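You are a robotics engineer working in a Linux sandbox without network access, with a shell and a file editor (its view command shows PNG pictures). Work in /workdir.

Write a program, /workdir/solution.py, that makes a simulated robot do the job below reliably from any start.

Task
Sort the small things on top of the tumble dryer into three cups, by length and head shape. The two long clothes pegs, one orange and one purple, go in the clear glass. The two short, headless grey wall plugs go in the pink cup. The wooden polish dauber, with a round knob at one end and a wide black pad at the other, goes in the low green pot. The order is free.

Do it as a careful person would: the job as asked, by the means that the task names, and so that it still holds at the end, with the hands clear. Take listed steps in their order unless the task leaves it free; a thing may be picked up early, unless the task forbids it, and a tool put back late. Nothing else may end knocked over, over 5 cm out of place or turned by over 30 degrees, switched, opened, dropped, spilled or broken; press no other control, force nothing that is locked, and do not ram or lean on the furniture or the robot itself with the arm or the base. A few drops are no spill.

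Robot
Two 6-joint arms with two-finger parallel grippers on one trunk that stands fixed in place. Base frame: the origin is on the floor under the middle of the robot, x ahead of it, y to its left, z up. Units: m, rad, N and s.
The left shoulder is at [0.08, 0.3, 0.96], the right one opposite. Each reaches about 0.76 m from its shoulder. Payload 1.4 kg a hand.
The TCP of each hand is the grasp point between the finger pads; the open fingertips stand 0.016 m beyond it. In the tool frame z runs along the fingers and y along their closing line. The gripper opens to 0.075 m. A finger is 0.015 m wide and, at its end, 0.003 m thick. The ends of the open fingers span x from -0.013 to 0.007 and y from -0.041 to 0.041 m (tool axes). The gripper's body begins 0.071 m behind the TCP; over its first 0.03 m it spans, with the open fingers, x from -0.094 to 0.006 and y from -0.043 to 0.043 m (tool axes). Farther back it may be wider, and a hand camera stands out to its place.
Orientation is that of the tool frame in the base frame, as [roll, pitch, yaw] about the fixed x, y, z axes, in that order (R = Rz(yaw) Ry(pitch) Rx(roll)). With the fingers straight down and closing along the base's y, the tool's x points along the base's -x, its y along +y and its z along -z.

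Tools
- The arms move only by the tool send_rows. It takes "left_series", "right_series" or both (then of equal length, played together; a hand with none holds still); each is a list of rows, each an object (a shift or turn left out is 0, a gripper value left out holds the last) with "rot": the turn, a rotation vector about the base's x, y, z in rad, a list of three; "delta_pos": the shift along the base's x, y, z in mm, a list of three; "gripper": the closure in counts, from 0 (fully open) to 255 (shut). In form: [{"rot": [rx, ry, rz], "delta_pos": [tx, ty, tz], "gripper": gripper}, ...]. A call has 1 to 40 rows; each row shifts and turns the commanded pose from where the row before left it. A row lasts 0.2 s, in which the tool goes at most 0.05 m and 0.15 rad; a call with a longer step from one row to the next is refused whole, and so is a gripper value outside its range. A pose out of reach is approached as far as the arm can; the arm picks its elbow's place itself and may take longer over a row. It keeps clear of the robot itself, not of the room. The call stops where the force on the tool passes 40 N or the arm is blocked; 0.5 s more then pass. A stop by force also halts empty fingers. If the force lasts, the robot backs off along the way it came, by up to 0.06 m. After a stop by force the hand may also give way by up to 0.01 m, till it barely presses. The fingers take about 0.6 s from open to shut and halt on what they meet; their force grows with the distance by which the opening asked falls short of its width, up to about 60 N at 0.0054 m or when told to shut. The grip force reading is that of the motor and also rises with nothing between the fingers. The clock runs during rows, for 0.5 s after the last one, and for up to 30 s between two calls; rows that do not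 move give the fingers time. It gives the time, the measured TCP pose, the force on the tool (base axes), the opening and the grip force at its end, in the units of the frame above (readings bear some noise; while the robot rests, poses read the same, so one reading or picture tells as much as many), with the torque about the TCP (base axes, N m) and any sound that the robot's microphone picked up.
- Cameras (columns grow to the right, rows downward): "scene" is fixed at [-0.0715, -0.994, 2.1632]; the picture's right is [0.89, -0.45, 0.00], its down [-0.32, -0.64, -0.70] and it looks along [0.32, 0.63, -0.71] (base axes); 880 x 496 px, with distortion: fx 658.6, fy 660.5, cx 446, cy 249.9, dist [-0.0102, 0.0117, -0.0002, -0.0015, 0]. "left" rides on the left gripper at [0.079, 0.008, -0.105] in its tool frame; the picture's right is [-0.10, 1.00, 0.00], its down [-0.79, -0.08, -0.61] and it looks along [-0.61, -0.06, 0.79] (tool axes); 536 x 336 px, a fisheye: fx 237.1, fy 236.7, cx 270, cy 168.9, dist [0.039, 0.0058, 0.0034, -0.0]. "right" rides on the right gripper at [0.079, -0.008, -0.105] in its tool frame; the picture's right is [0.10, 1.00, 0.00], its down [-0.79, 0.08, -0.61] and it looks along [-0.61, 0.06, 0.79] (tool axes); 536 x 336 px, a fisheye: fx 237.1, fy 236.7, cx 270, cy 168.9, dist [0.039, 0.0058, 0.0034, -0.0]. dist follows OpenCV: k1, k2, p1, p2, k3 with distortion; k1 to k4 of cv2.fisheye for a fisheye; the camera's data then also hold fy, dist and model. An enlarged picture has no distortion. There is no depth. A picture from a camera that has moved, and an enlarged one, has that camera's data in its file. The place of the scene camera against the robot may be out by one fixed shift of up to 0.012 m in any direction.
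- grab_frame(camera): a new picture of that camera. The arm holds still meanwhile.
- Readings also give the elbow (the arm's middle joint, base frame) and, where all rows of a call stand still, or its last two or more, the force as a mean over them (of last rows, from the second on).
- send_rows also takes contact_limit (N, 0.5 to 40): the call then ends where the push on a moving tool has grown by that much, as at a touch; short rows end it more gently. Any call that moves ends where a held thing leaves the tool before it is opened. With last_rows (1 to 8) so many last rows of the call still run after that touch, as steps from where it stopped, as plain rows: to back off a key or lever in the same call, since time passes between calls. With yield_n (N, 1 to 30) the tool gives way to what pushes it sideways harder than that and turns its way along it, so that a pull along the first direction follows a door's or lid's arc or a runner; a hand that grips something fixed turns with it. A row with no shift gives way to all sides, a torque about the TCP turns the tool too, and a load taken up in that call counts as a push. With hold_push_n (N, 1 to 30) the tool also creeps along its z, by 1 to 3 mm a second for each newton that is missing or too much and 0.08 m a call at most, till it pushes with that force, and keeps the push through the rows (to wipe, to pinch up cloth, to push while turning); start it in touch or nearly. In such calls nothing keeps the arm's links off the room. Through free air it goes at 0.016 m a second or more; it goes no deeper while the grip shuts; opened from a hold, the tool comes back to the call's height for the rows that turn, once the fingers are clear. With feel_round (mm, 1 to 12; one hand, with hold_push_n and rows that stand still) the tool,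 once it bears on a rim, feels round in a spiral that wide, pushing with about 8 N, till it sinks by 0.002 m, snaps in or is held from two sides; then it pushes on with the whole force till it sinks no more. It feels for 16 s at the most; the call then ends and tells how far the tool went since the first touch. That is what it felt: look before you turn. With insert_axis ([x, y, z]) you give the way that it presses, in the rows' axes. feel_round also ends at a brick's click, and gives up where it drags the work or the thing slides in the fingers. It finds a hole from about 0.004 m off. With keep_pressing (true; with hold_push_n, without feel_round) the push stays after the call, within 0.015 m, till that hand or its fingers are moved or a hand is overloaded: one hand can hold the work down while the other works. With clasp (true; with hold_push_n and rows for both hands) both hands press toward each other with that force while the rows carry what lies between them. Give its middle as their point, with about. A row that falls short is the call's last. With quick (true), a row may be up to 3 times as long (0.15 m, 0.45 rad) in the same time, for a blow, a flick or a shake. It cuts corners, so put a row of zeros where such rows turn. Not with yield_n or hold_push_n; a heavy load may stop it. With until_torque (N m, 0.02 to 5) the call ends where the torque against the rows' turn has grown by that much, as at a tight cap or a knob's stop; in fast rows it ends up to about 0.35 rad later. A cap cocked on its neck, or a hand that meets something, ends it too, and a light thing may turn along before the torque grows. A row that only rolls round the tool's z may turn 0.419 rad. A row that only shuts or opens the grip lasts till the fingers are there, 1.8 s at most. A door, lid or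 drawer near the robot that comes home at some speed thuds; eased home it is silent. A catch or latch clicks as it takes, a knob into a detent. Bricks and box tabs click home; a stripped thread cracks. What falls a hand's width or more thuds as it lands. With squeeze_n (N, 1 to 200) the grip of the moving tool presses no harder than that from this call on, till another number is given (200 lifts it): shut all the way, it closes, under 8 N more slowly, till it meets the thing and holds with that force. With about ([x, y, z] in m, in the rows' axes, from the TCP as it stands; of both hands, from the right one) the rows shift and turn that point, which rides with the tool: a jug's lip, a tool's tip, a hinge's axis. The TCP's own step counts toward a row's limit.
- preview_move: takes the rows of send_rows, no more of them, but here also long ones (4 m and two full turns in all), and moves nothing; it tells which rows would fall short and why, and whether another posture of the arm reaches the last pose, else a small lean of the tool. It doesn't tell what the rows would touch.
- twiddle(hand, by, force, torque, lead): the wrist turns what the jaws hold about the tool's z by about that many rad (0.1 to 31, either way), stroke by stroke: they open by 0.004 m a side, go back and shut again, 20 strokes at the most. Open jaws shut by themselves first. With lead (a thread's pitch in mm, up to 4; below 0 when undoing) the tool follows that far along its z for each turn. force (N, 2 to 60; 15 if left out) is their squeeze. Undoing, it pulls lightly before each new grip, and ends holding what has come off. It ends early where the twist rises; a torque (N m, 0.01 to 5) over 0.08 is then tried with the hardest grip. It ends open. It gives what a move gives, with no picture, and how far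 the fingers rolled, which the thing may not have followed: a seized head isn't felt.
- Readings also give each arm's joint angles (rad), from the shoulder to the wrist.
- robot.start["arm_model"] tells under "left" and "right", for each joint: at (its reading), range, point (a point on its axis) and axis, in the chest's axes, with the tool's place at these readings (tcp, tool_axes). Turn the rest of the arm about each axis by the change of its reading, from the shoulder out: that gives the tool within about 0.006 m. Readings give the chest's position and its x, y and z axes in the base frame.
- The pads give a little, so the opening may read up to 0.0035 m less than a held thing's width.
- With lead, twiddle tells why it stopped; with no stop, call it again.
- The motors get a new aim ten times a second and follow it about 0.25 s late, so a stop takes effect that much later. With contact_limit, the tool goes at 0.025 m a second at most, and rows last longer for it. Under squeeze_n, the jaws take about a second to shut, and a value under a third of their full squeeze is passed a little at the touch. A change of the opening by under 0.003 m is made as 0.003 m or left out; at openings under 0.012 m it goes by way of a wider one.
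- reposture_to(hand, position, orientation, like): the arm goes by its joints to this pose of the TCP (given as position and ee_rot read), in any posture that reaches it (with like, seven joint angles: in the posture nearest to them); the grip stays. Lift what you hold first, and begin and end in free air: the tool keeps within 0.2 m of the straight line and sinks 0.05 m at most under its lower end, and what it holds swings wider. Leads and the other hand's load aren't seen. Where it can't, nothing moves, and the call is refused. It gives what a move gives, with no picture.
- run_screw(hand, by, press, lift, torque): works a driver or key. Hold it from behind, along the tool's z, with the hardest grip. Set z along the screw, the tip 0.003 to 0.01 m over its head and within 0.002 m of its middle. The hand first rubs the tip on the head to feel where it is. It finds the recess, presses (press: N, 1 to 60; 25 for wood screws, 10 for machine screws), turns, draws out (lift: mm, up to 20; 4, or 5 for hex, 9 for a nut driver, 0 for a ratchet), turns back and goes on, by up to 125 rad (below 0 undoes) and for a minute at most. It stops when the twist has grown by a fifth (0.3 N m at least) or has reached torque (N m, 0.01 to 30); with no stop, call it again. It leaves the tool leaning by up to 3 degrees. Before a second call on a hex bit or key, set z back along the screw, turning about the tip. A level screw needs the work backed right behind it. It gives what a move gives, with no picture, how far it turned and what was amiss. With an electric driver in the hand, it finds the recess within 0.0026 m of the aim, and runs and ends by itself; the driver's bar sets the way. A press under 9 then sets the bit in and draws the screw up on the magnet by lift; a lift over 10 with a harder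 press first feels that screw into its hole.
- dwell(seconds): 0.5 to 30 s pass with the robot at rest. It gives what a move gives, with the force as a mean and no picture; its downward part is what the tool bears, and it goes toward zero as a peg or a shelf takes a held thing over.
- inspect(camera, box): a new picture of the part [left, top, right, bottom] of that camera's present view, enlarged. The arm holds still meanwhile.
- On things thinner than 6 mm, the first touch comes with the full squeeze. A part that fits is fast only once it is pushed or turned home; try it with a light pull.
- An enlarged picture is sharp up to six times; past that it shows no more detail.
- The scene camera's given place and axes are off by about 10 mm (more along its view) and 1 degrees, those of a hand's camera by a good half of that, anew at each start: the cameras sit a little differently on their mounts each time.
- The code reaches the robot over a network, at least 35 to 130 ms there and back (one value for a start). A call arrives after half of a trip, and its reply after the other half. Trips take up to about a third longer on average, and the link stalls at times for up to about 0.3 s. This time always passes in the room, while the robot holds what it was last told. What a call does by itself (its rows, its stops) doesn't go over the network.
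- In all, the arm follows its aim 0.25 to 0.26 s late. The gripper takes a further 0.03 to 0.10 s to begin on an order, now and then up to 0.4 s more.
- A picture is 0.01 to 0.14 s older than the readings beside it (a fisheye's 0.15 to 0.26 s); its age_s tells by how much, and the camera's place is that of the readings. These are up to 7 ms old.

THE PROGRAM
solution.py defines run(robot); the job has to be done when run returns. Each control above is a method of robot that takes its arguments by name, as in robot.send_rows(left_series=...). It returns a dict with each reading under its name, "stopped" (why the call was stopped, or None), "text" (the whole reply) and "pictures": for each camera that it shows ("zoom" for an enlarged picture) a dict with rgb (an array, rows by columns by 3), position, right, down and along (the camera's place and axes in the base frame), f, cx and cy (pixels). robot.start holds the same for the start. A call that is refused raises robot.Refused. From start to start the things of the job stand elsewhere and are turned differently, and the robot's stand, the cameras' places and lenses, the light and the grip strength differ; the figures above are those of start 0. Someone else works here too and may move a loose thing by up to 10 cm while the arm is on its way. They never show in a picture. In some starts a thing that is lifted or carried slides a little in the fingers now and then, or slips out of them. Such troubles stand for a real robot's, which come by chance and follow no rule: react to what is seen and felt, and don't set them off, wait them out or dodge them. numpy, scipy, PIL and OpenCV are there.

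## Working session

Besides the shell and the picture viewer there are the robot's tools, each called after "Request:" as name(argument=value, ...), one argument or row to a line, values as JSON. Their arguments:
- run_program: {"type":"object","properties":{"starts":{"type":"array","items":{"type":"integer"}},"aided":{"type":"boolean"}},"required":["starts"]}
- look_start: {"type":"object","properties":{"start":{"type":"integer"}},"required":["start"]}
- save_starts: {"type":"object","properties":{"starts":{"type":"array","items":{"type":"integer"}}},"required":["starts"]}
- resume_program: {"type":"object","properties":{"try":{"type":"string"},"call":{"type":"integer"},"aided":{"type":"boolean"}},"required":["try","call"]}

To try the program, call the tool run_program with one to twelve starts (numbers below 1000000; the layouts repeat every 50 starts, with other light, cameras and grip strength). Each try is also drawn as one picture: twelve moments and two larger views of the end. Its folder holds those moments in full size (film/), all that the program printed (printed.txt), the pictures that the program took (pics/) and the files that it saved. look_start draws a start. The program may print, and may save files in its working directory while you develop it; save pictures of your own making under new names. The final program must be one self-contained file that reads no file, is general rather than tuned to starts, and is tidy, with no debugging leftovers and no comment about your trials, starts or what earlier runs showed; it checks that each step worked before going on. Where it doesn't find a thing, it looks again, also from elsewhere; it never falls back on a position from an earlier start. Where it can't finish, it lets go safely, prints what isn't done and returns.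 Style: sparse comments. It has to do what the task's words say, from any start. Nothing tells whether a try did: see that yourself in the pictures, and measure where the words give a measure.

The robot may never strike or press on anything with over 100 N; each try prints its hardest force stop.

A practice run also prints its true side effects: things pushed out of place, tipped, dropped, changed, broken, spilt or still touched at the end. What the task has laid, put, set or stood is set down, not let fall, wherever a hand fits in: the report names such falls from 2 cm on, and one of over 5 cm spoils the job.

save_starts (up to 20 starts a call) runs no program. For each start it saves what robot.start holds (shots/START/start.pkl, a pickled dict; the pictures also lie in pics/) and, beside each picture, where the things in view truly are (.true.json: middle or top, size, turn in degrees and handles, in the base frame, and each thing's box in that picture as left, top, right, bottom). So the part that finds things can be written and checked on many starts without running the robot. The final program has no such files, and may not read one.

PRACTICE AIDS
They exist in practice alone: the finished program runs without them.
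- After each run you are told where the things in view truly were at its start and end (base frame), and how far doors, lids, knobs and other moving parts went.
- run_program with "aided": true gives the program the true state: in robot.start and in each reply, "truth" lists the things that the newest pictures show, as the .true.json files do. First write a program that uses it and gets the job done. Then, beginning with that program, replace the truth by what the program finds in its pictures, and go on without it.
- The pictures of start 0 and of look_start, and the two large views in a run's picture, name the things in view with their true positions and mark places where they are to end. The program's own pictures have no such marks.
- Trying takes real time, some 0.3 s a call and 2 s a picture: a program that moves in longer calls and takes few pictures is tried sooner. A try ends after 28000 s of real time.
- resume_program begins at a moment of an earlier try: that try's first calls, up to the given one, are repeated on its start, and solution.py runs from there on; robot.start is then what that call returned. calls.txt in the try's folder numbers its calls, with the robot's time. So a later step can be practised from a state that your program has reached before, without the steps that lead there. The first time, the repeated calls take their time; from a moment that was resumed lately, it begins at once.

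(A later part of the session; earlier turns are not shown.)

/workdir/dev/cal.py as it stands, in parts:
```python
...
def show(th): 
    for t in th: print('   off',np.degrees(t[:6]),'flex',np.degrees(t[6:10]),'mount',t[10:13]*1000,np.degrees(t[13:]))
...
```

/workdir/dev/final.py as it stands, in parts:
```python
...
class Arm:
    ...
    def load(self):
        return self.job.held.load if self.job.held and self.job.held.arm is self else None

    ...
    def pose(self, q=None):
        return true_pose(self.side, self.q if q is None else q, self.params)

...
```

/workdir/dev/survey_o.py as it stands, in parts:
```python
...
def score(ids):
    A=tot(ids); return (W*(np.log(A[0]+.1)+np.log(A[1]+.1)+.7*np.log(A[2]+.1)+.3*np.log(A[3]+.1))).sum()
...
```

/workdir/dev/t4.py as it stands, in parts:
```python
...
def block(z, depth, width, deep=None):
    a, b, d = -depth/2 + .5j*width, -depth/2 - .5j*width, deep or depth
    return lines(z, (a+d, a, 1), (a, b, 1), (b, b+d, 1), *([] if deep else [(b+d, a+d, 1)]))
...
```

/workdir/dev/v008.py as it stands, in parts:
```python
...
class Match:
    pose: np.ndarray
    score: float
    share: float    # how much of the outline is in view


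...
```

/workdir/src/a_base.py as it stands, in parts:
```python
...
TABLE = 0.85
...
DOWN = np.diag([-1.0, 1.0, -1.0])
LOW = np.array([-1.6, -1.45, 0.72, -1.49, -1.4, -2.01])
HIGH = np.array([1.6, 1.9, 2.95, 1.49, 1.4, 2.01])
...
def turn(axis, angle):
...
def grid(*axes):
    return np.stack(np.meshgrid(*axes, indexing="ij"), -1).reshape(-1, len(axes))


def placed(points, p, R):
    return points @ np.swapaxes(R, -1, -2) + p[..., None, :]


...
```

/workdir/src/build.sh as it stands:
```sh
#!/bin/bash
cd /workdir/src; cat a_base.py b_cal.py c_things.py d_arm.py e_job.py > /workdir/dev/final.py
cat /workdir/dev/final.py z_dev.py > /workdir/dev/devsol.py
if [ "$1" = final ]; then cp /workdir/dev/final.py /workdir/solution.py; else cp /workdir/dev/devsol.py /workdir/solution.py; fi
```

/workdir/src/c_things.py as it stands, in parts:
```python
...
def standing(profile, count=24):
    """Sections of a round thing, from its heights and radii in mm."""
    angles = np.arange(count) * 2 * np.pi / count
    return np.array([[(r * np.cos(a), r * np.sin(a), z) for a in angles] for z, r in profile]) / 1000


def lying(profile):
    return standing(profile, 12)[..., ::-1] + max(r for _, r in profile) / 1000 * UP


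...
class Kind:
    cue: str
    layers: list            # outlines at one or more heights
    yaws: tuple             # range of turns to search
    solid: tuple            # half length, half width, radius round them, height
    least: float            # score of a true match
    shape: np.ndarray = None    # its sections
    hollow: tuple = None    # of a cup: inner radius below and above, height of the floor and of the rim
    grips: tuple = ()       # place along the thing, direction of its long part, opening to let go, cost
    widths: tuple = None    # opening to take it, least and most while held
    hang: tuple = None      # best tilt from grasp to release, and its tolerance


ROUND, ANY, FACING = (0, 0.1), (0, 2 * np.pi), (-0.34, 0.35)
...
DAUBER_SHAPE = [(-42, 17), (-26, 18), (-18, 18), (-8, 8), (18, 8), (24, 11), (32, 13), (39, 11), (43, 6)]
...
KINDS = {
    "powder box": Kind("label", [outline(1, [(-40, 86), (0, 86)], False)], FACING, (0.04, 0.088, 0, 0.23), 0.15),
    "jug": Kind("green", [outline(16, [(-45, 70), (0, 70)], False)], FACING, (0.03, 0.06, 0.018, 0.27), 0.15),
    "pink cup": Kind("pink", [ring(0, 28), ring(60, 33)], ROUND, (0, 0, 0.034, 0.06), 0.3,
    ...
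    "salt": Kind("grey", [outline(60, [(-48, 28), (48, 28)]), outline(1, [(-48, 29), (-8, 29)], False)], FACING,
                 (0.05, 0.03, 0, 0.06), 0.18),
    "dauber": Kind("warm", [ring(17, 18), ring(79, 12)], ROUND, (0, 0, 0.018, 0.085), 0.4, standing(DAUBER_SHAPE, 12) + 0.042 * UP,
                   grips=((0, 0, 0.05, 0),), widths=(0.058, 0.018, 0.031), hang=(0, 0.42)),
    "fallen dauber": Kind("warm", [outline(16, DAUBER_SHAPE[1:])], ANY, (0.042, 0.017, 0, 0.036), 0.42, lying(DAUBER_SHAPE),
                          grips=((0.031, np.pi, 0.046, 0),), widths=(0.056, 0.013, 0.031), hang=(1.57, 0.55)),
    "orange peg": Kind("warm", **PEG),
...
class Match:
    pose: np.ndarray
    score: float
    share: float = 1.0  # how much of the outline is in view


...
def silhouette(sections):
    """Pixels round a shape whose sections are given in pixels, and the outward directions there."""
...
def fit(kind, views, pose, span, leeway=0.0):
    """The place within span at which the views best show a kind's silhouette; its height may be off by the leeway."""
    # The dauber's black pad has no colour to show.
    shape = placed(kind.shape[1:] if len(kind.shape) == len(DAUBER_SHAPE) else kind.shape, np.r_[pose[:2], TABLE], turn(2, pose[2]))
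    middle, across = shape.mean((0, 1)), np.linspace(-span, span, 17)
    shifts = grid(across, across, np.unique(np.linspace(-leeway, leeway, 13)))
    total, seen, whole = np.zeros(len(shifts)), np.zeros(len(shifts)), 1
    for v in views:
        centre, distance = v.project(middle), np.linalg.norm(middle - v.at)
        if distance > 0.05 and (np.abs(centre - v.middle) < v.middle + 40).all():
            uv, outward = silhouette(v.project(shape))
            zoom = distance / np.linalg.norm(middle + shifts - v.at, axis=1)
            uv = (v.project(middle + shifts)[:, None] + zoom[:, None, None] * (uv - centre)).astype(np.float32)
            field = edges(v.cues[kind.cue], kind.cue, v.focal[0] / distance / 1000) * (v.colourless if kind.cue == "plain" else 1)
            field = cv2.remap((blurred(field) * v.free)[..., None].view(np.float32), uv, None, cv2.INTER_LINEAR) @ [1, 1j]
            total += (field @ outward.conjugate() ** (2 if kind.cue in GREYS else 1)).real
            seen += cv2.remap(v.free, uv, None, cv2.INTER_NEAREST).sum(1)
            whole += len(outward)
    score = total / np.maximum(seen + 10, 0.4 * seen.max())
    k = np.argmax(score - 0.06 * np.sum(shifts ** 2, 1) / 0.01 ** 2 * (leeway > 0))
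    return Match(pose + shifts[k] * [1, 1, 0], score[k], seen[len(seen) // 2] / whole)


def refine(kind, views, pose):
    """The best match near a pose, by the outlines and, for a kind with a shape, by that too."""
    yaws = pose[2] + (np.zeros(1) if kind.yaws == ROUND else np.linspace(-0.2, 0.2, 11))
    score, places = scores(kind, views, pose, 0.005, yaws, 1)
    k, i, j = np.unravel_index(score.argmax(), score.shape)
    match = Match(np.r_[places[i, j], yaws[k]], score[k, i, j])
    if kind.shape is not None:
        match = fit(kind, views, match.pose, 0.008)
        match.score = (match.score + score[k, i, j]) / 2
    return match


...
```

```bash
cd /workdir; cat src/e_job.py; cat src/z_dev.py
```

```text
# ---------------------------------------------------------------- the job

class Job:
    def __init__(self, robot):
        self.robot, self.reply = robot, robot.start
        self.calibration = Calibration()
        self.arms = [Arm(self, side) for side in SIGN]
        self.fixtures = {name: Thing(name, KINDS[name]) for name in ("glass", "pink cup", "green pot", "powder box", "jug", "salt")}
        self.items = [Thing(name, KINDS[name]) for name in ("dauber", "orange peg", "purple peg", "plug", "plug")]
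        self.middle, self.held = None, None
        self.random = np.random.default_rng(0)

    def cup_of(self, thing):
        return self.fixtures[GOALS[thing.name]]

    def obstacles(self, *apart):
        carried = self.held and self.held.thing
        return [t for t in [*self.fixtures.values(), *self.items] if t.pose is not None and t not in (carried, *apart)]

    def exposure(self, places):
        """A cost for carrying the held thing near the top's edge or over a wrong cup."""
        cost = 40 * np.maximum(np.abs(places[:, :2] - self.middle).max(1) - HALF_TOP + 0.04, 0)
        for cup in self.obstacles(self.cup_of(self.held.thing)):
            if cup.kind.hollow:
                cost += 3 * np.clip(2.2 - np.linalg.norm(places[:, :2] - cup.pose[:2], axis=1) / cup.kind.solid[2], 0, 1)
        return cost.mean()

    # Looking

    def picture(self, arm):
        view = View(self.robot.grab_frame(camera=arm.side)["pictures"][arm.side], arm.side, self.reply, arm.params, arm.load)
        if len(self.calibration.views) < 36:
            self.calibration.add(view)
            if self.middle is not None:
                self.calibration.solve([0.006, 0.003, 0.002])
        return view

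    def make_way(self, arm):
        for other in self.arms:
            if other is not arm:
                other.travel(other.mirrored(PARK))

    def look_round(self, afresh):
        """Pictures of the whole top by both hands: from the usual places, or from new ones."""
        views = []
        for arm in self.arms:
            self.make_way(arm)
            for q, part in zip(arm.mirrored(SURVEY), PARTS * [1, SIGN[arm.side]]):
                arm.travel(self.viewpoint(arm, self.middle + part, views) if afresh else q)
                arm.grip(0)
                views.append(self.picture(arm))
        return views

    def survey(self):
        views = self.look_round(False)
        if self.middle is None:
            self.calibrate(views)
        self.take_stock(views)
        for _ in range(2):
            if any(t.pose is None and not t.done and t.kind.yaws != FACING for t in [*self.fixtures.values(), *self.items]):
                self.take_stock(self.look_round(True), anew=False)

    def calibrate(self, views):
        calibration = self.calibration
        for side in SIGN:
            calibration.add(View(self.robot.start["pictures"][side], side, self.robot.start, calibration.params[side]))
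            calibration.add_tip([v for v in views if v.side == side])
        calibration.solve([0.06, 0.06, 0.03, 0.03, 0.015, 0.015, 0.008, 0.004, 0.004] + [0.002] * 5)
        for v in views:
            v.develop(calibration.params[v.side])
        self.middle = find_top(views)
        self.take_stock(views)
        for thing in self.obstacles():
            if thing.kind.yaws != FACING:
                level = TABLE + np.mean([layer[0] for layer in thing.kind.layers])
                matches = [(v, refine(thing.kind, [v], thing.pose, 0.01)) for v in views
                           if np.linalg.norm(thing.pose[:2] - v.at[:2]) < 1.5 * (v.at[2] - level)]
                calibration.add_sightings([(v, np.r_[m.pose[:2], level]) for v, m in matches if m.score > 0.3 and m.share > 0.7])
        calibration.solve([0.004, 0.002, 0.002, 0.002])

    def take_stock(self, views, anew=True):
        """Find what stands on the top, and see which of the coloured things are in their cups."""
        things = [t for t in [*self.fixtures.values(), *sorted(self.items, key=lambda t: t.done)] if anew or t.pose is None]
        for thing in things:
            thing.pose = None
        for thing in things:
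            self.locate(thing, views, self.middle, HALF_TOP)
            if thing in self.items and thing.pose is None and thing.kind.cue in HUES and self.cup_of(thing).pose is not None:
                thing.done = colour_inside(thing, self.cup_of(thing), views) > (0.25 if thing.done else 0.5)

    def locate(self, thing, views, middle, span):
        """Look for a thing within span of middle, on the top and where nothing else stands."""
        best = 1.4 if thing.done else 1.0
        thing.pose = None
        others = self.obstacles()
        for kind in (KINDS[name] for name in KINDS if name.endswith(thing.name)):
            for match in search(kind, views, middle, span, 4):
                spot = np.r_[match.pose[:2], TABLE][None]
                if match.score / kind.least > best and np.abs(spot[0, :2] - self.middle).max() < HALF_TOP:
                    if clearance(spot, others) > 0.008:
                        best, thing.kind, thing.pose = match.score / kind.least, kind, match.pose
        if thing.pose is not None:
            thing.done = False
        return thing.pose is not None

    def viewpoint(self, arm, place, taken):
        """Joint readings from which the hand's camera sees a place well, and from a new side."""
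        q = arm.mirrored(self.random.uniform([-1.1, -0.4, 0.5, -0.3, -0.7, -1.9], [0.6, 1.1, 2.4, 1.42, 0.7, 1.9], (40000, 6)))
        p, R = arm.pose(q)
        at, axes = next(v for v in self.calibration.views if v.side == arm.side).in_tool(arm.params)
        at = p + R @ at
        sight = np.r_[place, TABLE] - at
        off = np.linalg.norm(np.einsum("ni,nij->nj", unit(sight), R @ axes) - unit(np.array([0, -0.33, 1])), axis=1)
        cost = 6 * off + 8 * np.linalg.norm(sight, axis=1) + 3 * unit(sight)[:, 2] + 0.3 * np.linalg.norm(q - arm.q, axis=1)
        for v in taken:
            cost += 20 * np.maximum(0.1 - np.linalg.norm(at - v.at, axis=1), 0)
        few = np.argsort(np.where(p[:, 2] > SAFE + 0.01, cost, np.inf))[:150]
        cloud = placed(arm.points()[::2], p[few], R[few])
        cost = cost[few] + crowding(clearance(cloud, self.obstacles()), 0.04) + np.where(cloud[..., 2].min(1) < SAFE, 1000, 0)
        if self.held:
            cost += [self.exposure(spot[None]) for spot in p[few]]
        return q[few[cost.argmin()]]

    def find(self, arm, thing):
        """Look from several sides for a thing that is no longer where it was."""
        near, views = thing.pose[:2], []
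        for _ in range(4):
            arm.travel(self.viewpoint(arm, near, views))
            views.append(self.picture(arm))
            if len(views) > 1 and self.locate(thing, views, near, 0.14):
                return
        raise Trouble(f"the {thing.name} is not to be seen")

    def still_there(self, thing, view):
        """Whether a view has the thing in its place, which it refines: least along a slanting line of sight."""
        seen = refine(thing.kind, [view], thing.pose, 0.016)
        if seen.share < 0.25:
            return True
        sight, shift = unit(thing.frame()[0] - view.at)[:2], seen.pose - thing.pose
        shift[:2] -= sight * (shift[:2] @ sight)
        if seen.score < 0.8 * thing.kind.least * seen.share or np.linalg.norm(shift[:2]) > 0.01:
            return False
        thing.pose = thing.pose + shift
        return True

    # Planning

    def plan_release(self, plan, limit=100):
        cup = self.cup_of(plan.thing)
        filled = 0.006 * sum(t.done and self.cup_of(t) is cup for t in self.items)
        points = np.vstack([plan.load, hand_points(plan.grip[2])])
        return cheapest(plan.arm, cup, release_steps(plan, cup, filled), points, self.obstacles(plan.thing, cup), limit)

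    def plan(self, thing):
        """The best grasp that also allows the release; else the best grasp at all."""
        kind, plans = thing.kind, []
        tilts = np.arange(0, 1.35, 0.12) if kind.yaws == ROUND else np.arange(-0.45, 0.95, 0.15)
        for arm, grip, tilt in itertools.product(self.arms, kind.grips, tilts):
            steps = grasp_steps(kind, grip, tilt)
            grasp = cheapest(arm, thing, steps, hand_points(kind.widths[0]), self.obstacles())
            if grasp:
                plans.append(Plan(thing, arm, grasp, (kind.body - steps[1][0]) @ steps[2][0], tilt, grip))
        if not plans:
            raise Trouble(f"no grasp reaches the {thing.name}")
        plans.sort(key=lambda plan: plan.grasp.cost)
        best, limit = plans[0], 100
        for plan in plans:
            release = plan.grasp.cost < limit and self.plan_release(plan, limit - plan.grasp.cost)
            if release:
                best, plan.release, limit = plan, release, plan.grasp.cost + release.cost
        return best

    # Doing

    def approach(self, arm, thing, step, opening=None):
        """Come down to just above a step's pose, looking on the way. False if the thing has moved."""
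        def above():
            p, R = step.at(thing)
            return arm.upward(p + step.rise * UP, R)

        arm.travel(above()[-1])
        if opening:
            arm.grip(opening)
        if not self.still_there(thing, self.picture(arm)):
            return False
        arm.follow(above()[::-1], 0.018)
        return self.still_there(thing, self.picture(arm))

    def check_hold(self):
        if self.held.arm.width < EMPTY:
            raise Trouble(f"the {self.held.thing.name} has slipped out")

    def open_and_rise(self, arm, opening, rise):
        self.held = None
        arm.grip(opening)
        p, R = arm.pose()
        arm.line(p + rise * UP, R)

    def take(self, thing):
        for _ in range(4):
            plan = self.plan(thing)
            arm, (opening, least, most) = plan.arm, thing.kind.widths
            self.make_way(arm)
            if not self.approach(arm, thing, plan.grasp, opening):
                self.find(arm, thing)
                continue
            p, R = plan.grasp.at(thing)
            lying = thing.kind.yaws != ROUND
            arm.line(p + (0.016 if lying else 0.022) * UP, R, tries=3)
            arm.line(p - 0.004 * lying * UP, R, 0.006, 1 if lying else 2)
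            arm.grip(0)
            if not least < arm.width < most:
                self.open_and_rise(arm, opening, HOVER)
                raise Trouble(f"the fingers missed the {thing.name}")
            self.held = plan
            arm.line(p + HOVER * UP, R, 0.008)
            return self.check_hold()
        raise Trouble(f"the {thing.name} does not stay in its place")

    def deliver(self):
        plan = self.held
        thing, arm, cup = plan.thing, plan.arm, self.cup_of(plan.thing)
        for _ in range(4):
            if not plan.release:
                raise Trouble(f"the {cup.name} is out of reach with this grasp")
            there = self.approach(arm, cup, plan.release)
            self.check_hold()
            if not there:
                self.find(arm, cup)
                plan.release = self.plan_release(plan)
                continue
            p, R = plan.release.at(cup)
            arm.line(p + plan.release.rise * UP, R, tries=3)
            arm.line(p + 0.012 * UP, R, 0.01)
            arm.line(p, R, 0.005, 2)
            self.check_hold()
            thing.done, thing.pose = True, None
            return self.open_and_rise(arm, plan.grip[2], plan.release.rise)
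        raise Trouble(f"the {cup.name} does not stay in its place")

    def put_down(self):
        """Lay what is still held on a free spot that both arms reach, the same way up as it lay."""
        plan = self.held
        if plan and plan.arm.width > EMPTY:
            arm, top = plan.arm, Thing("top", None, np.r_[self.middle, 0])
            spots = grid(np.arange(-0.22, 0.05, 0.02), np.arange(-0.22, 0.23, 0.02), np.arange(0, 2 * np.pi, 0.4))
            origin, axes = spots * [1, 1, 0], turn(2, spots[:, 2])
            places = origin + top.frame()[0]
            cost = 15 * np.hypot(places[:, 0] - 0.43, places[:, 1]) + crowding(clearance(places[:, None], self.obstacles()), 0.12)
            steps = cost, origin + axes @ plan.grasp.p, axes @ plan.grasp.R, np.full(len(spots), HOVER)
            p, R = (cheapest(arm, top, steps, arm.points(), self.obstacles(), np.inf)).at(top)
            above = arm.upward(p + HOVER * UP, R)
            arm.travel(above[-1])
            arm.follow(above[::-1], 0.018)
            arm.line(p - 0.002 * UP, R, 0.006)
            self.open_and_rise(arm, plan.thing.kind.widths[0], HOVER)
        self.held = None

    def next_thing(self):
        ready = [t for t in self.items if t.pose is not None and self.cup_of(t).pose is not None and t.tries < 6]
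        return min(ready, key=lambda t: t.tries, default=None)

    def work(self):
        """Sort what there is, then look at the top again, until a look finds nothing left to do."""
        for _ in range(16):
            try:
                self.put_down()
                self.survey()
                if not self.next_thing():
                    break
                while thing := self.next_thing():
                    thing.tries += 1
                    self.take(thing)
                    self.deliver()
            except (Trouble, self.robot.Refused) as trouble:
                print(f"Looking again: {trouble}")

    def finish(self):
        try:
            self.put_down()
            self.make_way(None)
        except (Trouble, self.robot.Refused) as trouble:
            print(f"The hands are not clear: {trouble}")
        for thing in self.items:
            if not thing.done:
                where = "was not found" if thing.pose is None else "is still on the top"
                print(f"Not done: the {thing.name} for the {GOALS[thing.name]} {where}")


def run(robot):
    job = Job(robot)
    job.work()
    job.finish()


# ======== development only
import pickle as _pk, time as _tm
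np.set_printoptions(precision=1, suppress=True, linewidth=200)
_LOG = []
def _log(*a): _LOG.append(' '.join(map(str, a)))
class _Rec:
    def __init__(s, r): s.r, s.start, s.Refused, s.calls = r, r.start, r.Refused, []
    def __getattr__(s, n):
        def f(**k):
            out = getattr(s.r, n)(**k); s.calls.append((n, k, out)); return out
        return f
def _wrap(cls, name, after):
    f = getattr(cls, name)
    def g(self, *a, **k):
        t0 = _tm.process_time(); out = f(self, *a, **k); after(self, out, _tm.process_time() - t0, *a, **k); return out
    setattr(cls, name, g)
def _mm(p): return np.round(np.asarray(p) * 1000, 1)
def _where(t): return '%s %s%s' % (t.name, None if t.pose is None else np.r_[_mm(t.pose[:2]), np.degrees(t.pose[2])].round().astype(int), '*' * int(t.done))
def _n(j): return '@%d' % len(j.robot.calls)
def _rel(p):
    r = p.release
    return r and 'rel %.1f tilt %.0f z %.0f foot %.0f' % (r.cost, np.degrees(np.arccos(-r.R[2, 2])), r.p[2] * 1000, 1000 * placed(p.load, r.p, r.R)[:, 2].min())
def _hook():
    _wrap(Job, 'take_stock', lambda j, o, dt, v, **k: _log('STOCK', _n(j), ' | '.join(map(_where, [*j.fixtures.values(), *j.items]))))
    _wrap(Job, 'find', lambda j, o, dt, a, t: _log('FOUND', _n(j), _where(t)))
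    _wrap(Job, 'plan', lambda j, p, dt, t: _log('PLAN', _n(j), t.name, p.arm.side, 'tilt %.0f' % np.degrees(p.tilt), p.grip[0], 'cost %.1f' % p.grasp.cost, _rel(p)))
    _wrap(Arm, 'line', lambda a, o, dt, p, R, *x, **k: _log('   line', _n(a.job), _mm(p), 'err', _mm(a.pose()[0] - p), np.degrees(Rotation.from_matrix(a.pose()[1] @ R.T).as_rotvec()), 'F', a.job.reply[a.side + '_force'], 'w', a.width))
    _wrap(Arm, 'grip', lambda a, o, dt, w: (w or a.width > .002) and _log('   grip', _n(a.job), w, a.width, a.job.reply[a.side + '_grasp_force']))
    _wrap(Job, 'calibrate', lambda j, o, dt, v: _log('CAL', _mm(j.middle), *[np.r_[np.degrees(p[:6]), _mm(p[18:])] for p in j.calibration.params.values()]))
    f = Job.still_there
    def st(j, thing, view):
        p0 = thing.pose.copy(); m = refine(thing.kind, [view], p0, .016); out = f(j, thing, view)
        _log('   see', _n(j), thing.name, 'score %.2f share %.2f' % (m.score, m.share), 'single', _mm((m.pose - p0)[:2]), 'used', _mm((thing.pose - p0)[:2]), '%.0f°' % np.degrees((thing.pose - p0)[2]), '' if out else 'MOVED'); return out
    Job.still_there = st
    ci = colour_inside
    def ci2(thing, cup, views):
        out = ci(thing, cup, views); _log('   inside', thing.name, '%.2f' % out); return out
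    globals()['colour_inside'] = ci2
    Trouble.__init__ = lambda s, m: (_log('TROUBLE', m), Exception.__init__(s, m))[1]
_hook()
_run = run
def run(robot):
    rec = _Rec(robot)
    try: _run(rec)
    except BaseException:
        import traceback; _log(traceback.format_exc()); raise
    finally:
        open('log.txt', 'w').write('\n'.join(_LOG) + '\n'); _pk.dump((robot.start, rec.calls), open('calls.pkl', 'wb'))
```

```bash
cd /workdir/dev; ls; for f in t20.py sv.py rerun2.py t_plan.py sil.py ov.py; do echo "=== $f"; cat $f; done; ls ../runs ../runs/008* | head -60
```

```text
__pycache__
base.py
cache.py
cal.py
cam.py
chk.py
chk2.py
col.py
collect.py
devsol.py
ev.py
final.py
fit.py
fr.py
fr2.py
fr3.py
hov.py
kin.py
lay.py
load.py
m.png
m1.png
mont.py
mv.py
ov.py
replay.py
rerun.py
rerun2.py
rp.py
see.py
see_old.py
sfm.py
shape.py
sil.py
sl2.py
slide.py
st1.py
survey_o.py
survey_t.py
sv.py
t1.py
t10.py
t11.py
t12.py
t13.py
t14.py
t15.py
t16.py
t17.py
t18.py
t19.py
t2.py
t20.py
t21.py
t3.py
t4.py
t5.py
t6.py
t7.py
t8.py
t9.py
t_plan.py
t_plug.py
t_rel.py
t_rel2.py
t_see.py
tip.py
tr.py
v008.py
vis.py
vis_old.py
=== t20.py
"""Scores of true and false matches in recorded surveys."""
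from sv import *
from rerun import NM
np.set_printoptions(precision=1,suppress=True)
NM=dict(NM,salt='salt block'); R={}
JUG={'1':(794,200),'10':(855,241),'15':(862,200),'21':(805,149),'22':(864,150),'30':(911,200),'31':(855,295),'4':(901,250),'5':(805,150),'8':(805,279)}
names=sys.argv[2].split(',') if len(sys.argv)>2 else list(KINDS)
for s in surveys(sys.argv[1]):
    cups=[c for n in('dose cup','travel pot','tooth glass') for c in s['true'].get(n,[])]; tag='%s@%d'%(s['run'][9:],s['i'])
    salt=s['true'].get('salt block',[np.zeros(3)])[0]; s['true']['jug']=[salt+[.07,.39,0]]; s['true']['powder box']=[salt+[.09,.18,0]]
    for name in names:
        k=KINDS[name]; base=name.replace('fallen ',''); true=s['true'].get(NM.get(base,base),[]) if name==base else []
        if k.grips: true=[p for p in true if not any(np.linalg.norm(p[:2]-c[:2])<.035 for c in cups)]
        before=list(KINDS)[:list(KINDS).index(base)]
        others=[Thing(n,KINDS[n],np.r_[s['true'][n][0][:2],0] if n in('jug','powder box') else p) for n,p,d in s['found'] if p is not None and n in before]
        r=R.setdefault(name,dict(T=[],F=[])); got={}; tol=50 if k.shape is None else 12
        for m in search(k,s['V'],s['middle'],HALF_TOP):
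            if clearance(np.r_[m.pose[:2],TABLE][None],others)>.008 and np.abs(m.pose[:2]-s['middle']).max()<HALF_TOP:
                E=[(m.pose[:2]-p[:2]-(.0045*np.array([-np.sin(m.pose[2]),np.cos(m.pose[2])]) if 'peg' in name else 0))*1000 for p in true]; e=[np.linalg.norm(x) for x in E]+[999]; i=int(np.argmin(e))
                if e[i]<tol:
                    if m.score>got.get(i,(0,))[0]: got[i]=(m.score,tag,E[i])
                elif e[i]>25: r['F'].append((m.score,tag+'(%d,%d)'%tuple(m.pose[:2]*1000)))
        r['T']+=[got.get(i,(0,tag,np.zeros(2))) for i in range(len(true))]
for n,r in R.items():
    E=np.array([x[2] for x in r['T']])
    print(n,KINDS[n].least,'true',' '.join('%.2f:%s'%x[:2] for x in sorted(r['T'],key=lambda x:x[0])[:4]),*(('med %.2f'%np.median([x[0] for x in r['T']]),E.mean(0),E.std(0),np.abs(E).max(0)) if r['T'] else ()),'\n      false',' '.join('%.2f:%s'%x for x in sorted(r['F'])[::-1][:4]))
=== sv.py
import pickle,glob,sys,numpy as np,cv2
from final import *
import final as F
def surveys(pat='008'):
    for f in sorted(glob.glob(f'/workdir/runs/{pat}_*/surveys.pkl')):
        for s in pickle.load(open(f,'rb')):
            V=[]
            for pic,side,rep,params,at,axes in s['views']:
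                v=View(pic,side,rep,params); v.at,v.axes=at,axes; V.append(v)
            s['V']=V; yield s
def ortho(views,z=0.004,res=.001,corner=(.33,-.32),size=(.55,.64)):
    g=grid(corner[0]+np.arange(0,size[0],res),corner[1]+np.arange(0,size[1],res),[TABLE+z]); n=len(np.arange(0,size[0],res)); g=g.reshape(n,-1,3)
    tot=0;W=0
    for v in views:
        uv=v.project(g).astype(np.float32); w=cv2.remap(v.free,uv,None,cv2.INTER_NEAREST)*((v.at[2]-TABLE)/np.linalg.norm(g-v.at,axis=-1)**3)**2
        tot=tot+w[...,None]*cv2.remap(v.rgb[...,::-1],uv,None,cv2.INTER_LINEAR); W=W+w
    return (tot/(W[...,None]+1e-9)).astype(np.uint8)[::-1,::-1].copy()
=== rerun2.py
import pickle,sys,importlib,numpy as np
from rerun import *
def surveys(run,ver,limit=300):
    M=importlib.import_module(ver); r=Rep(run); r.calls=r.calls[:limit]; j=M.Job(r); out=[]
    g=M.Job.take_stock; pf=M.Job.picture
    def pic(j,arm):
        v=pf(j,arm); v.src=(r.calls[r.i-1][2]['pictures'][arm.side],arm.side,{k:x for k,x in j.reply.items() if k not in('pictures','truth')},r.calls[r.i-1][2].get('truth')); return v
    def ts(j,views,**k):
        g(j,views,**k)
        if out and out[-1]['i']==r.i: out.pop()
        T={}
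        for v in views:
            for n,l in things({'truth':v.src[3]}).items():
                for p,t in l:
                    if not any(np.linalg.norm(p/1000-q)<.002 for q in T.get(n,[])): T.setdefault(n,[]).append(p/1000)
        out.append(dict(run=run,i=r.i,middle=j.middle,true=T,views=[(*v.src[:3],j.calibration.params[v.side].copy(),v.at,v.axes) for v in views],
                        found=[(t.name,None if t.pose is None else t.pose.copy(),t.done) for t in [*j.fixtures.values(),*j.items]]))
    M.Job.take_stock=ts; M.Job.picture=pic
    try: j.work()
    except End: pass
    M.Job.take_stock=g; M.Job.picture=pf
    return out
if __name__=='__main__':
    for run in sys.argv[2:]:
        S=surveys(run,sys.argv[1]); pickle.dump(S,open(f'/workdir/runs/{run}/surveys.pkl','wb')); print(run,[s['i'] for s in S],flush=True)
=== t_plan.py
import sys,pickle,json,glob,time
from final import *
np.set_printoptions(precision=2,suppress=True,linewidth=200)
NAMES={'glass':'tooth glass','pink cup':'pink dosing cup','green pot':'green travel pot','dauber':'polish dauber','orange peg':'orange clothes peg','purple peg':'purple clothes peg','plug':'grey wall plug'}
def truth(ths):
    T={}
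    for th in ths:
        for t in th or []:
            p=t.get('centre',t.get('top')); n={'dose cup':'pink dosing cup','travel pot':'green travel pot'}.get(t['name'],t['name'])
            if not any(np.hypot(p[0]-o['xy'][0],p[1]-o['xy'][1])<.012 for o in T.get(n,[])): t['xy']=np.array(p[:2]); T.setdefault(n,[]).append(t)
    return T
def tpose(name,t):
    a=np.radians(t['yaw'])
    if 'peg' in name: return np.r_[t['xy']+.0045*np.array([np.sin(a),-np.cos(a)]),a+np.pi]
    return np.r_[t['xy'],a+np.pi/2 if name=='plug' else 0]
class R0: pass
def job_of(s):
    r=R0(); r.start=pickle.load(open(f'/workdir/shots/{s}/start.pkl','rb'))
    T=truth([(lambda d: d if isinstance(d,list) else d.get('things',d.get('truth')))(json.load(open(f))) for f in glob.glob(f'/workdir/shots/{s}/**/*.true.json',recursive=True)])
    j=Job(r); k=0
    for t in [*j.fixtures.values(),*j.items]:
        if t.name in NAMES and NAMES[t.name] in T:
            L=T[NAMES[t.name]]; i=k if t.name=='plug' else 0; k+=t.name=='plug'
            if i<len(L): t.pose=tpose(t.name,L[i])
    w=T['tumble dryer water tank'][0]['xy']; j.middle=np.array([w[0]-.068+.3,w[1]-.198+.01])
    return j
if __name__=='__main__':
  for s in range(int(sys.argv[1]),int(sys.argv[2])):
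    if s==11: continue
    j=job_of(s); out=[]; t0=time.time()
    for t in j.items:
        if t.pose is None or j.cup_of(t).pose is None: continue
        try: p=j.plan(t)
        except Trouble: p=None
        if p is None: out.append(t.name[:3]+' NONE'); continue
        r=p.release
        out.append('%s %s%s %2.0f %.1f'%(t.name[:3],p.arm.side[0],'H' if p.grip[3] else ' ',np.degrees(p.tilt),p.grasp.cost)+(' RELAY' if r is None else '>%2.0f %.1f f%2.0f'%(np.degrees(np.arccos(-r.R[2,2])),r.cost,1000*((placed(p.load,r.p,r.R))[:,2].min()-j.cup_of(t).kind.hollow[2]))))
        t.done=True; t.pose=None
    print(s,'%.0fs'%(time.time()-t0),' | '.join(out))
=== sil.py
from sv import *
from ov import vw
from rerun import NM
GREYS['plain']=.015
def sections(profile,count=16):
    a=np.arange(count)*2*np.pi/count
    return np.array([[(r*np.cos(t),r*np.sin(t),z) for t in a] for z,r in profile])/1000
SH={'glass':sections([(91,38),(92,38)],32),'pink cup':sections([(0,28),(60,33)],32),'green pot':sections([(0,28),(35,29.5)],32),
    'dauber':sections([(u+42,r) for u,r in DAUBER_SHAPE[1:]]),'plug':sections(PLUG_SHAPE)[...,::-1]+.004*UP,
    'orange peg':KINDS['orange peg'].body.reshape(-1,4,3),'purple peg':KINDS['orange peg'].body.reshape(-1,4,3)}
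def edges(image,cue,scale=1):
    image=cv2.GaussianBlur(image,None,.8 if cue in GREYS else 1.2)
    if cue=='plain': image=image-cv2.GaussianBlur(cv2.medianBlur((45*image).astype(np.uint8),2*int(7*scale+.5)+1)/np.float32(45),None,.7)
    slope=(cv2.Sobel(image,-1,1,0)+1j*cv2.Sobel(image,-1,0,1))/8
    slope/=np.sqrt(slope.real**2+slope.imag**2+GREYS.get(cue,.1)**2)
    return slope*slope if cue in GREYS else -slope
def silhouette(uv):
    corner=uv.min((0,1))-2
    canvas=np.zeros((4*(uv.max((0,1))-corner+2)).astype(int)[::-1],np.uint8)
    for pair in zip(uv,uv[1:]): cv2.fillConvexPoly(canvas,cv2.convexHull((4*(np.vstack(pair)-corner)).round().astype(np.int32)),1)
    contour=max(cv2.findContours(canvas,cv2.RETR_EXTERNAL,cv2.CHAIN_APPROX_NONE)[0],key=len)[::8,0]/4+corner
    t=(np.roll(contour,-1,0)-np.roll(contour,1,0))@[1,1j]
    return contour,1j*t/(abs(t)+1e-9)
def fit(name,pose,views,shifts,size=True,blur=1):
    cue=KINDS[name].cue; shape=SH[name]@turn(2,pose[2]).T+np.r_[pose[:2],TABLE]; c=shape.mean((0,1)); tot=seen=whole=0
    for v in views:
        d=np.linalg.norm(c-v.at); uc=v.project(c)
        if not(-40<uc[0]<576 and -40<uc[1]<376): continue
        uv,n=silhouette(v.project(shape))
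        key=(cue,round(v.focal[0]/d/1000*2) if cue=='plain' else 0); C=v.__dict__.setdefault('E',{})
        if key not in C:
            f=edges(v.cues[cue],cue,v.focal[0]/d/1000)*(1-v.coloured if cue=='plain' else 1)
            C[key]=cv2.GaussianBlur(np.dstack([f.real,f.imag]).astype(np.float32),None,blur)*v.free[...,None]
        k=(d/np.linalg.norm(c+shifts-v.at,axis=1))[:,None,None] if size else 1
        m=(v.project(c+shifts)[:,None]+k*(uv-uc)).astype(np.float32)
        n=n**(2 if cue in GREYS else 1); s=cv2.remap(C[key],m,None,cv2.INTER_LINEAR)
        tot=tot+s[...,0]@n.real+s[...,1]@n.imag; seen=seen+cv2.remap(v.free,m,None,cv2.INTER_NEAREST).sum(1); whole+=len(n)
    return tot,seen,whole
if __name__=='__main__':
  rng=np.random.default_rng(0); a=np.arange(-.014,.0141,.002); shifts=grid(a,a,a[2:-2]); R={}
  for f in sorted(glob.glob('/workdir/runs/008_*/looks.pkl')):
    for d in pickle.load(open(f,'rb')):
        if d['q'][2]<.52: continue
        v=vw(d); name=d['name']; st=d['pose'].copy()
        if not d['true']: continue
        t=min(d['true'],key=lambda t:np.linalg.norm(t[:2]-st[:2])); e=np.linalg.norm(t[:2]-st[:2])*1000
        if 'peg' not in name and e<20: st[:2]=t[:2]
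        r=R.setdefault(name,dict(T=[],F=[])); tag='%s@%d'%(d['run'][9:],d['i'])
        def one(pose):
            tot,seen,whole=fit(name,pose,[v],shifts)
            if not whole: return 0,0,np.zeros(3)
            sc=tot/np.maximum(seen,.5*whole); k=(sc-.06*(np.linalg.norm(shifts,axis=1)/.01)**2).argmax(); return sc[k],seen[len(shifts)//2]/whole,shifts[k]*1000
        sc,sh,s=one(st)
        if sh>.5: r['T' if e<20 else 'F'].append((sc,tag,sh,s,d['q'][0]))
        for _ in range(4):
            an=rng.uniform(0,7); p=st+np.r_[rng.uniform(.04,.1)*np.array([np.cos(an),np.sin(an)]),0]
            if np.abs(p[:2]-[.65,0]).max()<.28 and min(np.linalg.norm(t[:2]-p[:2]) for t in d['true'])>.03:
                sc,sh,s=one(p)
                if sh>.5: r['F'].append((sc,tag+'r',sh,s))
  for n,r in R.items():
    S=np.array([turn(2,-x[4])@x[3] for x in r['T']])
    print(n,len(r['T']),'true',' '.join('%.2f:%s'%x[:2] for x in sorted(r['T'],key=lambda x:x[0])[:5]),'med %.2f'%np.median([x[0] for x in r['T']]),'shift',S.mean(0).round(1),S.std(0).round(1),np.abs(S).max(0).round(),
          '\n      false',len(r['F']),' '.join('%.2f:%s'%x[:2] for x in sorted(r['F'],key=lambda x:-x[0])[:5]),'med %.2f'%np.median([x[0] for x in r['F']]))
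=== ov.py
"""Overlay of believed (red) and true-centred (green) outlines on approach pictures."""
import pickle,sys,numpy as np,cv2
from final import *
from mont import mont
def vw(d): 
    v=View(d['pic'],d['side'],d['reply'],d['params'],d['load']); v.at,v.axes=d['at'],d['axes']; return v
def draw(img,v,kind,pose,col,S):
    for z,pts,n,w in kind.layers:
        P=pts[w>0]*np.exp(1j*pose[2])/1000
        for u in v.project(np.c_[P.real+pose[0],P.imag+pose[1],0*P.real+TABLE+z]): cv2.circle(img,tuple((u*S).round().astype(int)),1,col,-1)
def pic(d,S=1):
    v=vw(d); img=cv2.resize(v.rgb[...,::-1],None,fx=S,fy=S).copy()
    draw(img,v,KINDS[d['name']],d['pose'],(0,0,255),S)
    cs,_=cv2.findContours(cv2.resize(v.free,None,fx=S,fy=S),cv2.RETR_LIST,cv2.CHAIN_APPROX_NONE); cv2.drawContours(img,cs,-1,(255,128,0),1)
    cv2.putText(img,'%s @%d %s'%(d['run'][4:],d['i'],d['name']),(5,15),0,.5,(0,255,255))
    return img
if __name__=='__main__':
    ims=[]
    for a in sys.argv[1:]:
        run,ii=a.split(':'); L=pickle.load(open(f'/workdir/runs/{run}/looks.pkl','rb'))
        ims+=[pic(d) for d in L if str(d['i']) in ii.split(',')]
    mont(ims,cols=3)
../runs:
003_start4
004_start1
004_start8
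005_start4
006_start0
006_start10
006_start12
006_start14
006_start15
006_start17
006_start2
006_start3
006_start30
006_start4
006_start5
006_start7
007_start0
007_start3
008_start1
008_start10
008_start15
008_start21
008_start22
008_start30
008_start31
008_start4
008_start5
008_start8
009_start0
010_start0

../runs/008_start1:
calls.pkl
calls.txt
film
film.png
log.txt
looks.pkl
pics
printed.txt
solution.py
surveys.pkl

../runs/008_start10:
calls.pkl
calls.txt
film
film.png
log.txt
looks.pkl
pics
printed.txt
solution.py
surveys.pkl

../runs/008_start15:
calls.pkl
calls.txt
film
```

View /workdir/start0/pics/000_scene.png

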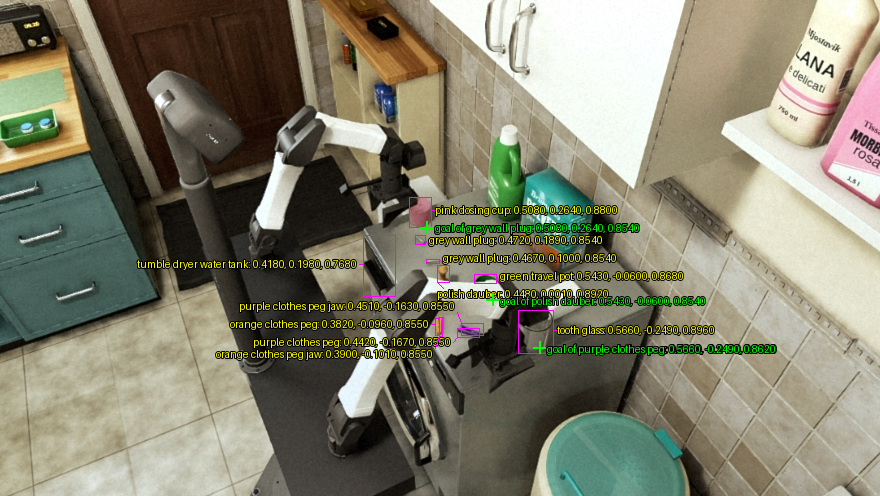

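```bash
cd /workdir/dev; cat t21.py; cat mont.py; python3 - <<'E'
import json,glob
for s in (0,1,4,10,15,21,22,30,31):
    T={}
    for f in glob.glob(f'/workdir/shots/{s}/**/*.true.json',recursive=True):
        d=json.load(open(f)); d=d if isinstance(d,list) else d.get('things',d.get('truth'))
        for t in d or []: T[t['name']]=t
    print(s,{n:(t.get('centre',t.get('top')),t.get('size'),t.get('yaw')) for n,t in T.items() if any(k in n for k in('jug','box','salt','tank'))})
E
```

```text
from sv import *
from mont import mont
ims=[]
for s in surveys('008'):
    if (s['run'][4:],s['i']) in (('start15',26),('start8',26)):
        salt=s['true']['salt block'][0]
        for v in [s['V'][k] for k in (0,1,5)]:
            img=v.rgb[...,::-1].copy()
            for c,yaw,(a,b,h) in ((salt+[.07,.39,0],-10,(48,78,200)),(salt+[.09,.18,0],5,(40,88,230)),(salt,2,(50,30,60))):
                P=np.array([[a*x,b*y,z] for z in np.linspace(0,h,12) for x in(-1,1) for y in (-1,1)]+[[-a,b*y,0] for y in np.linspace(-1,1,12)])/1000
                for u in v.project(placed(P,np.r_[c[:2],TABLE],turn(2,np.radians(yaw)))): cv2.circle(img,tuple(u.round().astype(int)),1,(0,0,255),-1)
            ims.append(img)
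mont(ims,cols=3)
import cv2,sys,numpy as np
def mont(files,out='/workdir/dev/m.png',cols=3,h=None):
    ims=[cv2.imread(f) if isinstance(f,str) else f for f in files]
    if h: ims=[cv2.resize(i,(int(i.shape[1]*h/i.shape[0]),h),interpolation=cv2.INTER_AREA if h<i.shape[0] else cv2.INTER_CUBIC) for i in ims]
    rows=[]
    for k in range(0,len(ims),cols):
        r=ims[k:k+cols]; H=max(i.shape[0] for i in r)
        rows.append(np.hstack([np.pad(i,((0,H-i.shape[0]),(0,2),(0,0))) for i in r]))
    W=max(r.shape[1] for r in rows)
    cv2.imwrite(out,np.vstack([np.pad(r,((0,2),(0,W-r.shape[1]),(0,0))) for r in rows]))
if __name__=='__main__':
    mont(sys.argv[3:],cols=int(sys.argv[1]),h=int(sys.argv[2]) or None)
0 {'tumble dryer water tank': ([0.418, 0.198, 0.768], None, None)}
1 {'tumble dryer water tank': ([0.368, 0.198, 0.768], None, None), 'salt block': ([0.724, -0.19, 0.88], [0.06, 0.1, 0.06], -88.0)}
4 {'tumble dryer water tank': ([0.468, 0.248, 0.768], None, None)}
10 {'tumble dryer water tank': ([0.468, 0.198, 0.768], None, None)}
15 {'tumble dryer water tank': ([0.418, 0.198, 0.768], None, None)}
21 {'tumble dryer water tank': ([0.418, 0.198, 0.768], None, None)}
22 {'tumble dryer water tank': ([0.418, 0.148, 0.768], None, None)}
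30 {'tumble dryer water tank': ([0.468, 0.198, 0.768], None, None)}
31 {'tumble dryer water tank': ([0.468, 0.248, 0.768], None, None)}
```

```bash
cd /workdir/src && python3 - <<'E'
import re
def sub(f,a,b,n=1):
    s=open(f).read(); assert s.count(a)>=1,(f,a); open(f,'w').write(s.replace(a,b))
sub('a_base.py','-1.45, 0.72,','-1.45, 0.54,')
# shapes
sub('c_things.py','''def lying(profile):''','''def block(a, b, height):
    return np.array([grid([-a, a], [-b, b], [z]) for z in np.linspace(0, height, 5)]) / 1000


def lying(profile):''')
sub('c_things.py','''    shape: np.ndarray = None    # its sections
''','''    shape: np.ndarray       # its sections
''')
sub('c_things.py','''    hang: tuple = None      # best tilt from grasp to release, and its tolerance
''','''    hang: tuple = None      # best tilt from grasp to release, and its tolerance
    dark: int = 0           # how many of the first sections lack the cue's colour
''')
sub('c_things.py','(0.04, 0.088, 0, 0.23), 0.15),','(0.043, 0.086, 0, 0.23), 0.15, block(42, 85, 220)),')
sub('c_things.py','(0.03, 0.06, 0.018, 0.27), 0.15),','(0.022, 0.052, 0.02, 0.27), 0.15,\n                standing([(z, 39) for z in (0, 50, 100, 150)]) * [1, 1.8, 1]),')
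sub('c_things.py','(0.05, 0.03, 0, 0.06), 0.18),','(0.05, 0.03, 0, 0.06), 0.18, block(50, 30, 60)),')
sub('c_things.py','hang=(0, 0.42)),','hang=(0, 0.42), dark=1),')
sub('c_things.py','hang=(1.57, 0.55)),','hang=(1.57, 0.55), dark=1),')
sub('c_things.py','''    # The dauber's black pad has no colour to show.
    shape = placed(kind.shape[1:] if len(kind.shape) == len(DAUBER_SHAPE) else kind.shape, np.r_[pose[:2], TABLE], turn(2, pose[2]))
''','''    shape = placed(kind.shape[kind.dark:], np.r_[pose[:2], TABLE], turn(2, pose[2]))
''')
sub('c_things.py','''    """The best match near a pose, by the outlines and, for a kind with a shape, by that too."""''','''    """The best match near a pose, by the outlines and the silhouette."""''')
sub('c_things.py','''    match = Match(np.r_[places[i, j], yaws[k]], score[k, i, j])
    if kind.shape is not None:
        match = fit(kind, views, match.pose, 0.008)
        match.score = (match.score + score[k, i, j]) / 2
    return match''','''    match = fit(kind, views, np.r_[places[i, j], yaws[k]], 0.03 if kind.yaws == FACING else 0.008)
    match.score = (match.score + score[k, i, j]) / 2
    return match''')
sub('c_things.py','''    share: float = 1.0  # how''','''    share: float        # how''')
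E
./build.sh; cd ../dev; export OMP_NUM_THREADS=1 OPENBLAS_NUM_THREADS=1; sed -i 's/tol=50 if k.shape is None else 12/tol=50 if k.yaws==FACING else 12/; s/elif e\[i\]>25:/elif e[i]>2*tol:/' t20.py; time python3 t20.py 008 'powder box,jug,salt'
```

```text
powder box 0.15 true 0.33:15@285 0.35:31@61 0.35:31@274 0.35:10@26 med 0.44 [0.3 0.2] [3.  3.4] [ 7.5 10.5] 
      false 0.19:10@167(990,66) 0.18:10@167(977,10) 0.18:8@26(929,46) 0.16:21@26(459,-250)
jug 0.15 true 0.30:15@285 0.35:15@263 0.37:10@26 0.37:15@229 med 0.41 [-0.5  0.9] [3.7 2.4] [8. 6.] 
      false 0.22:31@274(793,195) 0.22:31@166(789,198) 0.21:31@26(788,199) 0.21:31@61(787,199)
salt 0.18 true 0.26:15@285 0.30:30@171 0.31:31@61 0.31:31@274 med 0.38 [ 3.3 -1.7] [3.2 2.1] [8.7 6.5] 
      false 0.25:8@26(873,180) 0.23:31@61(920,198) 0.22:8@157(868,178) 0.22:31@26(920,199)
real	0m48.242s
user	0m48.029s
sys	0m2.659s
```

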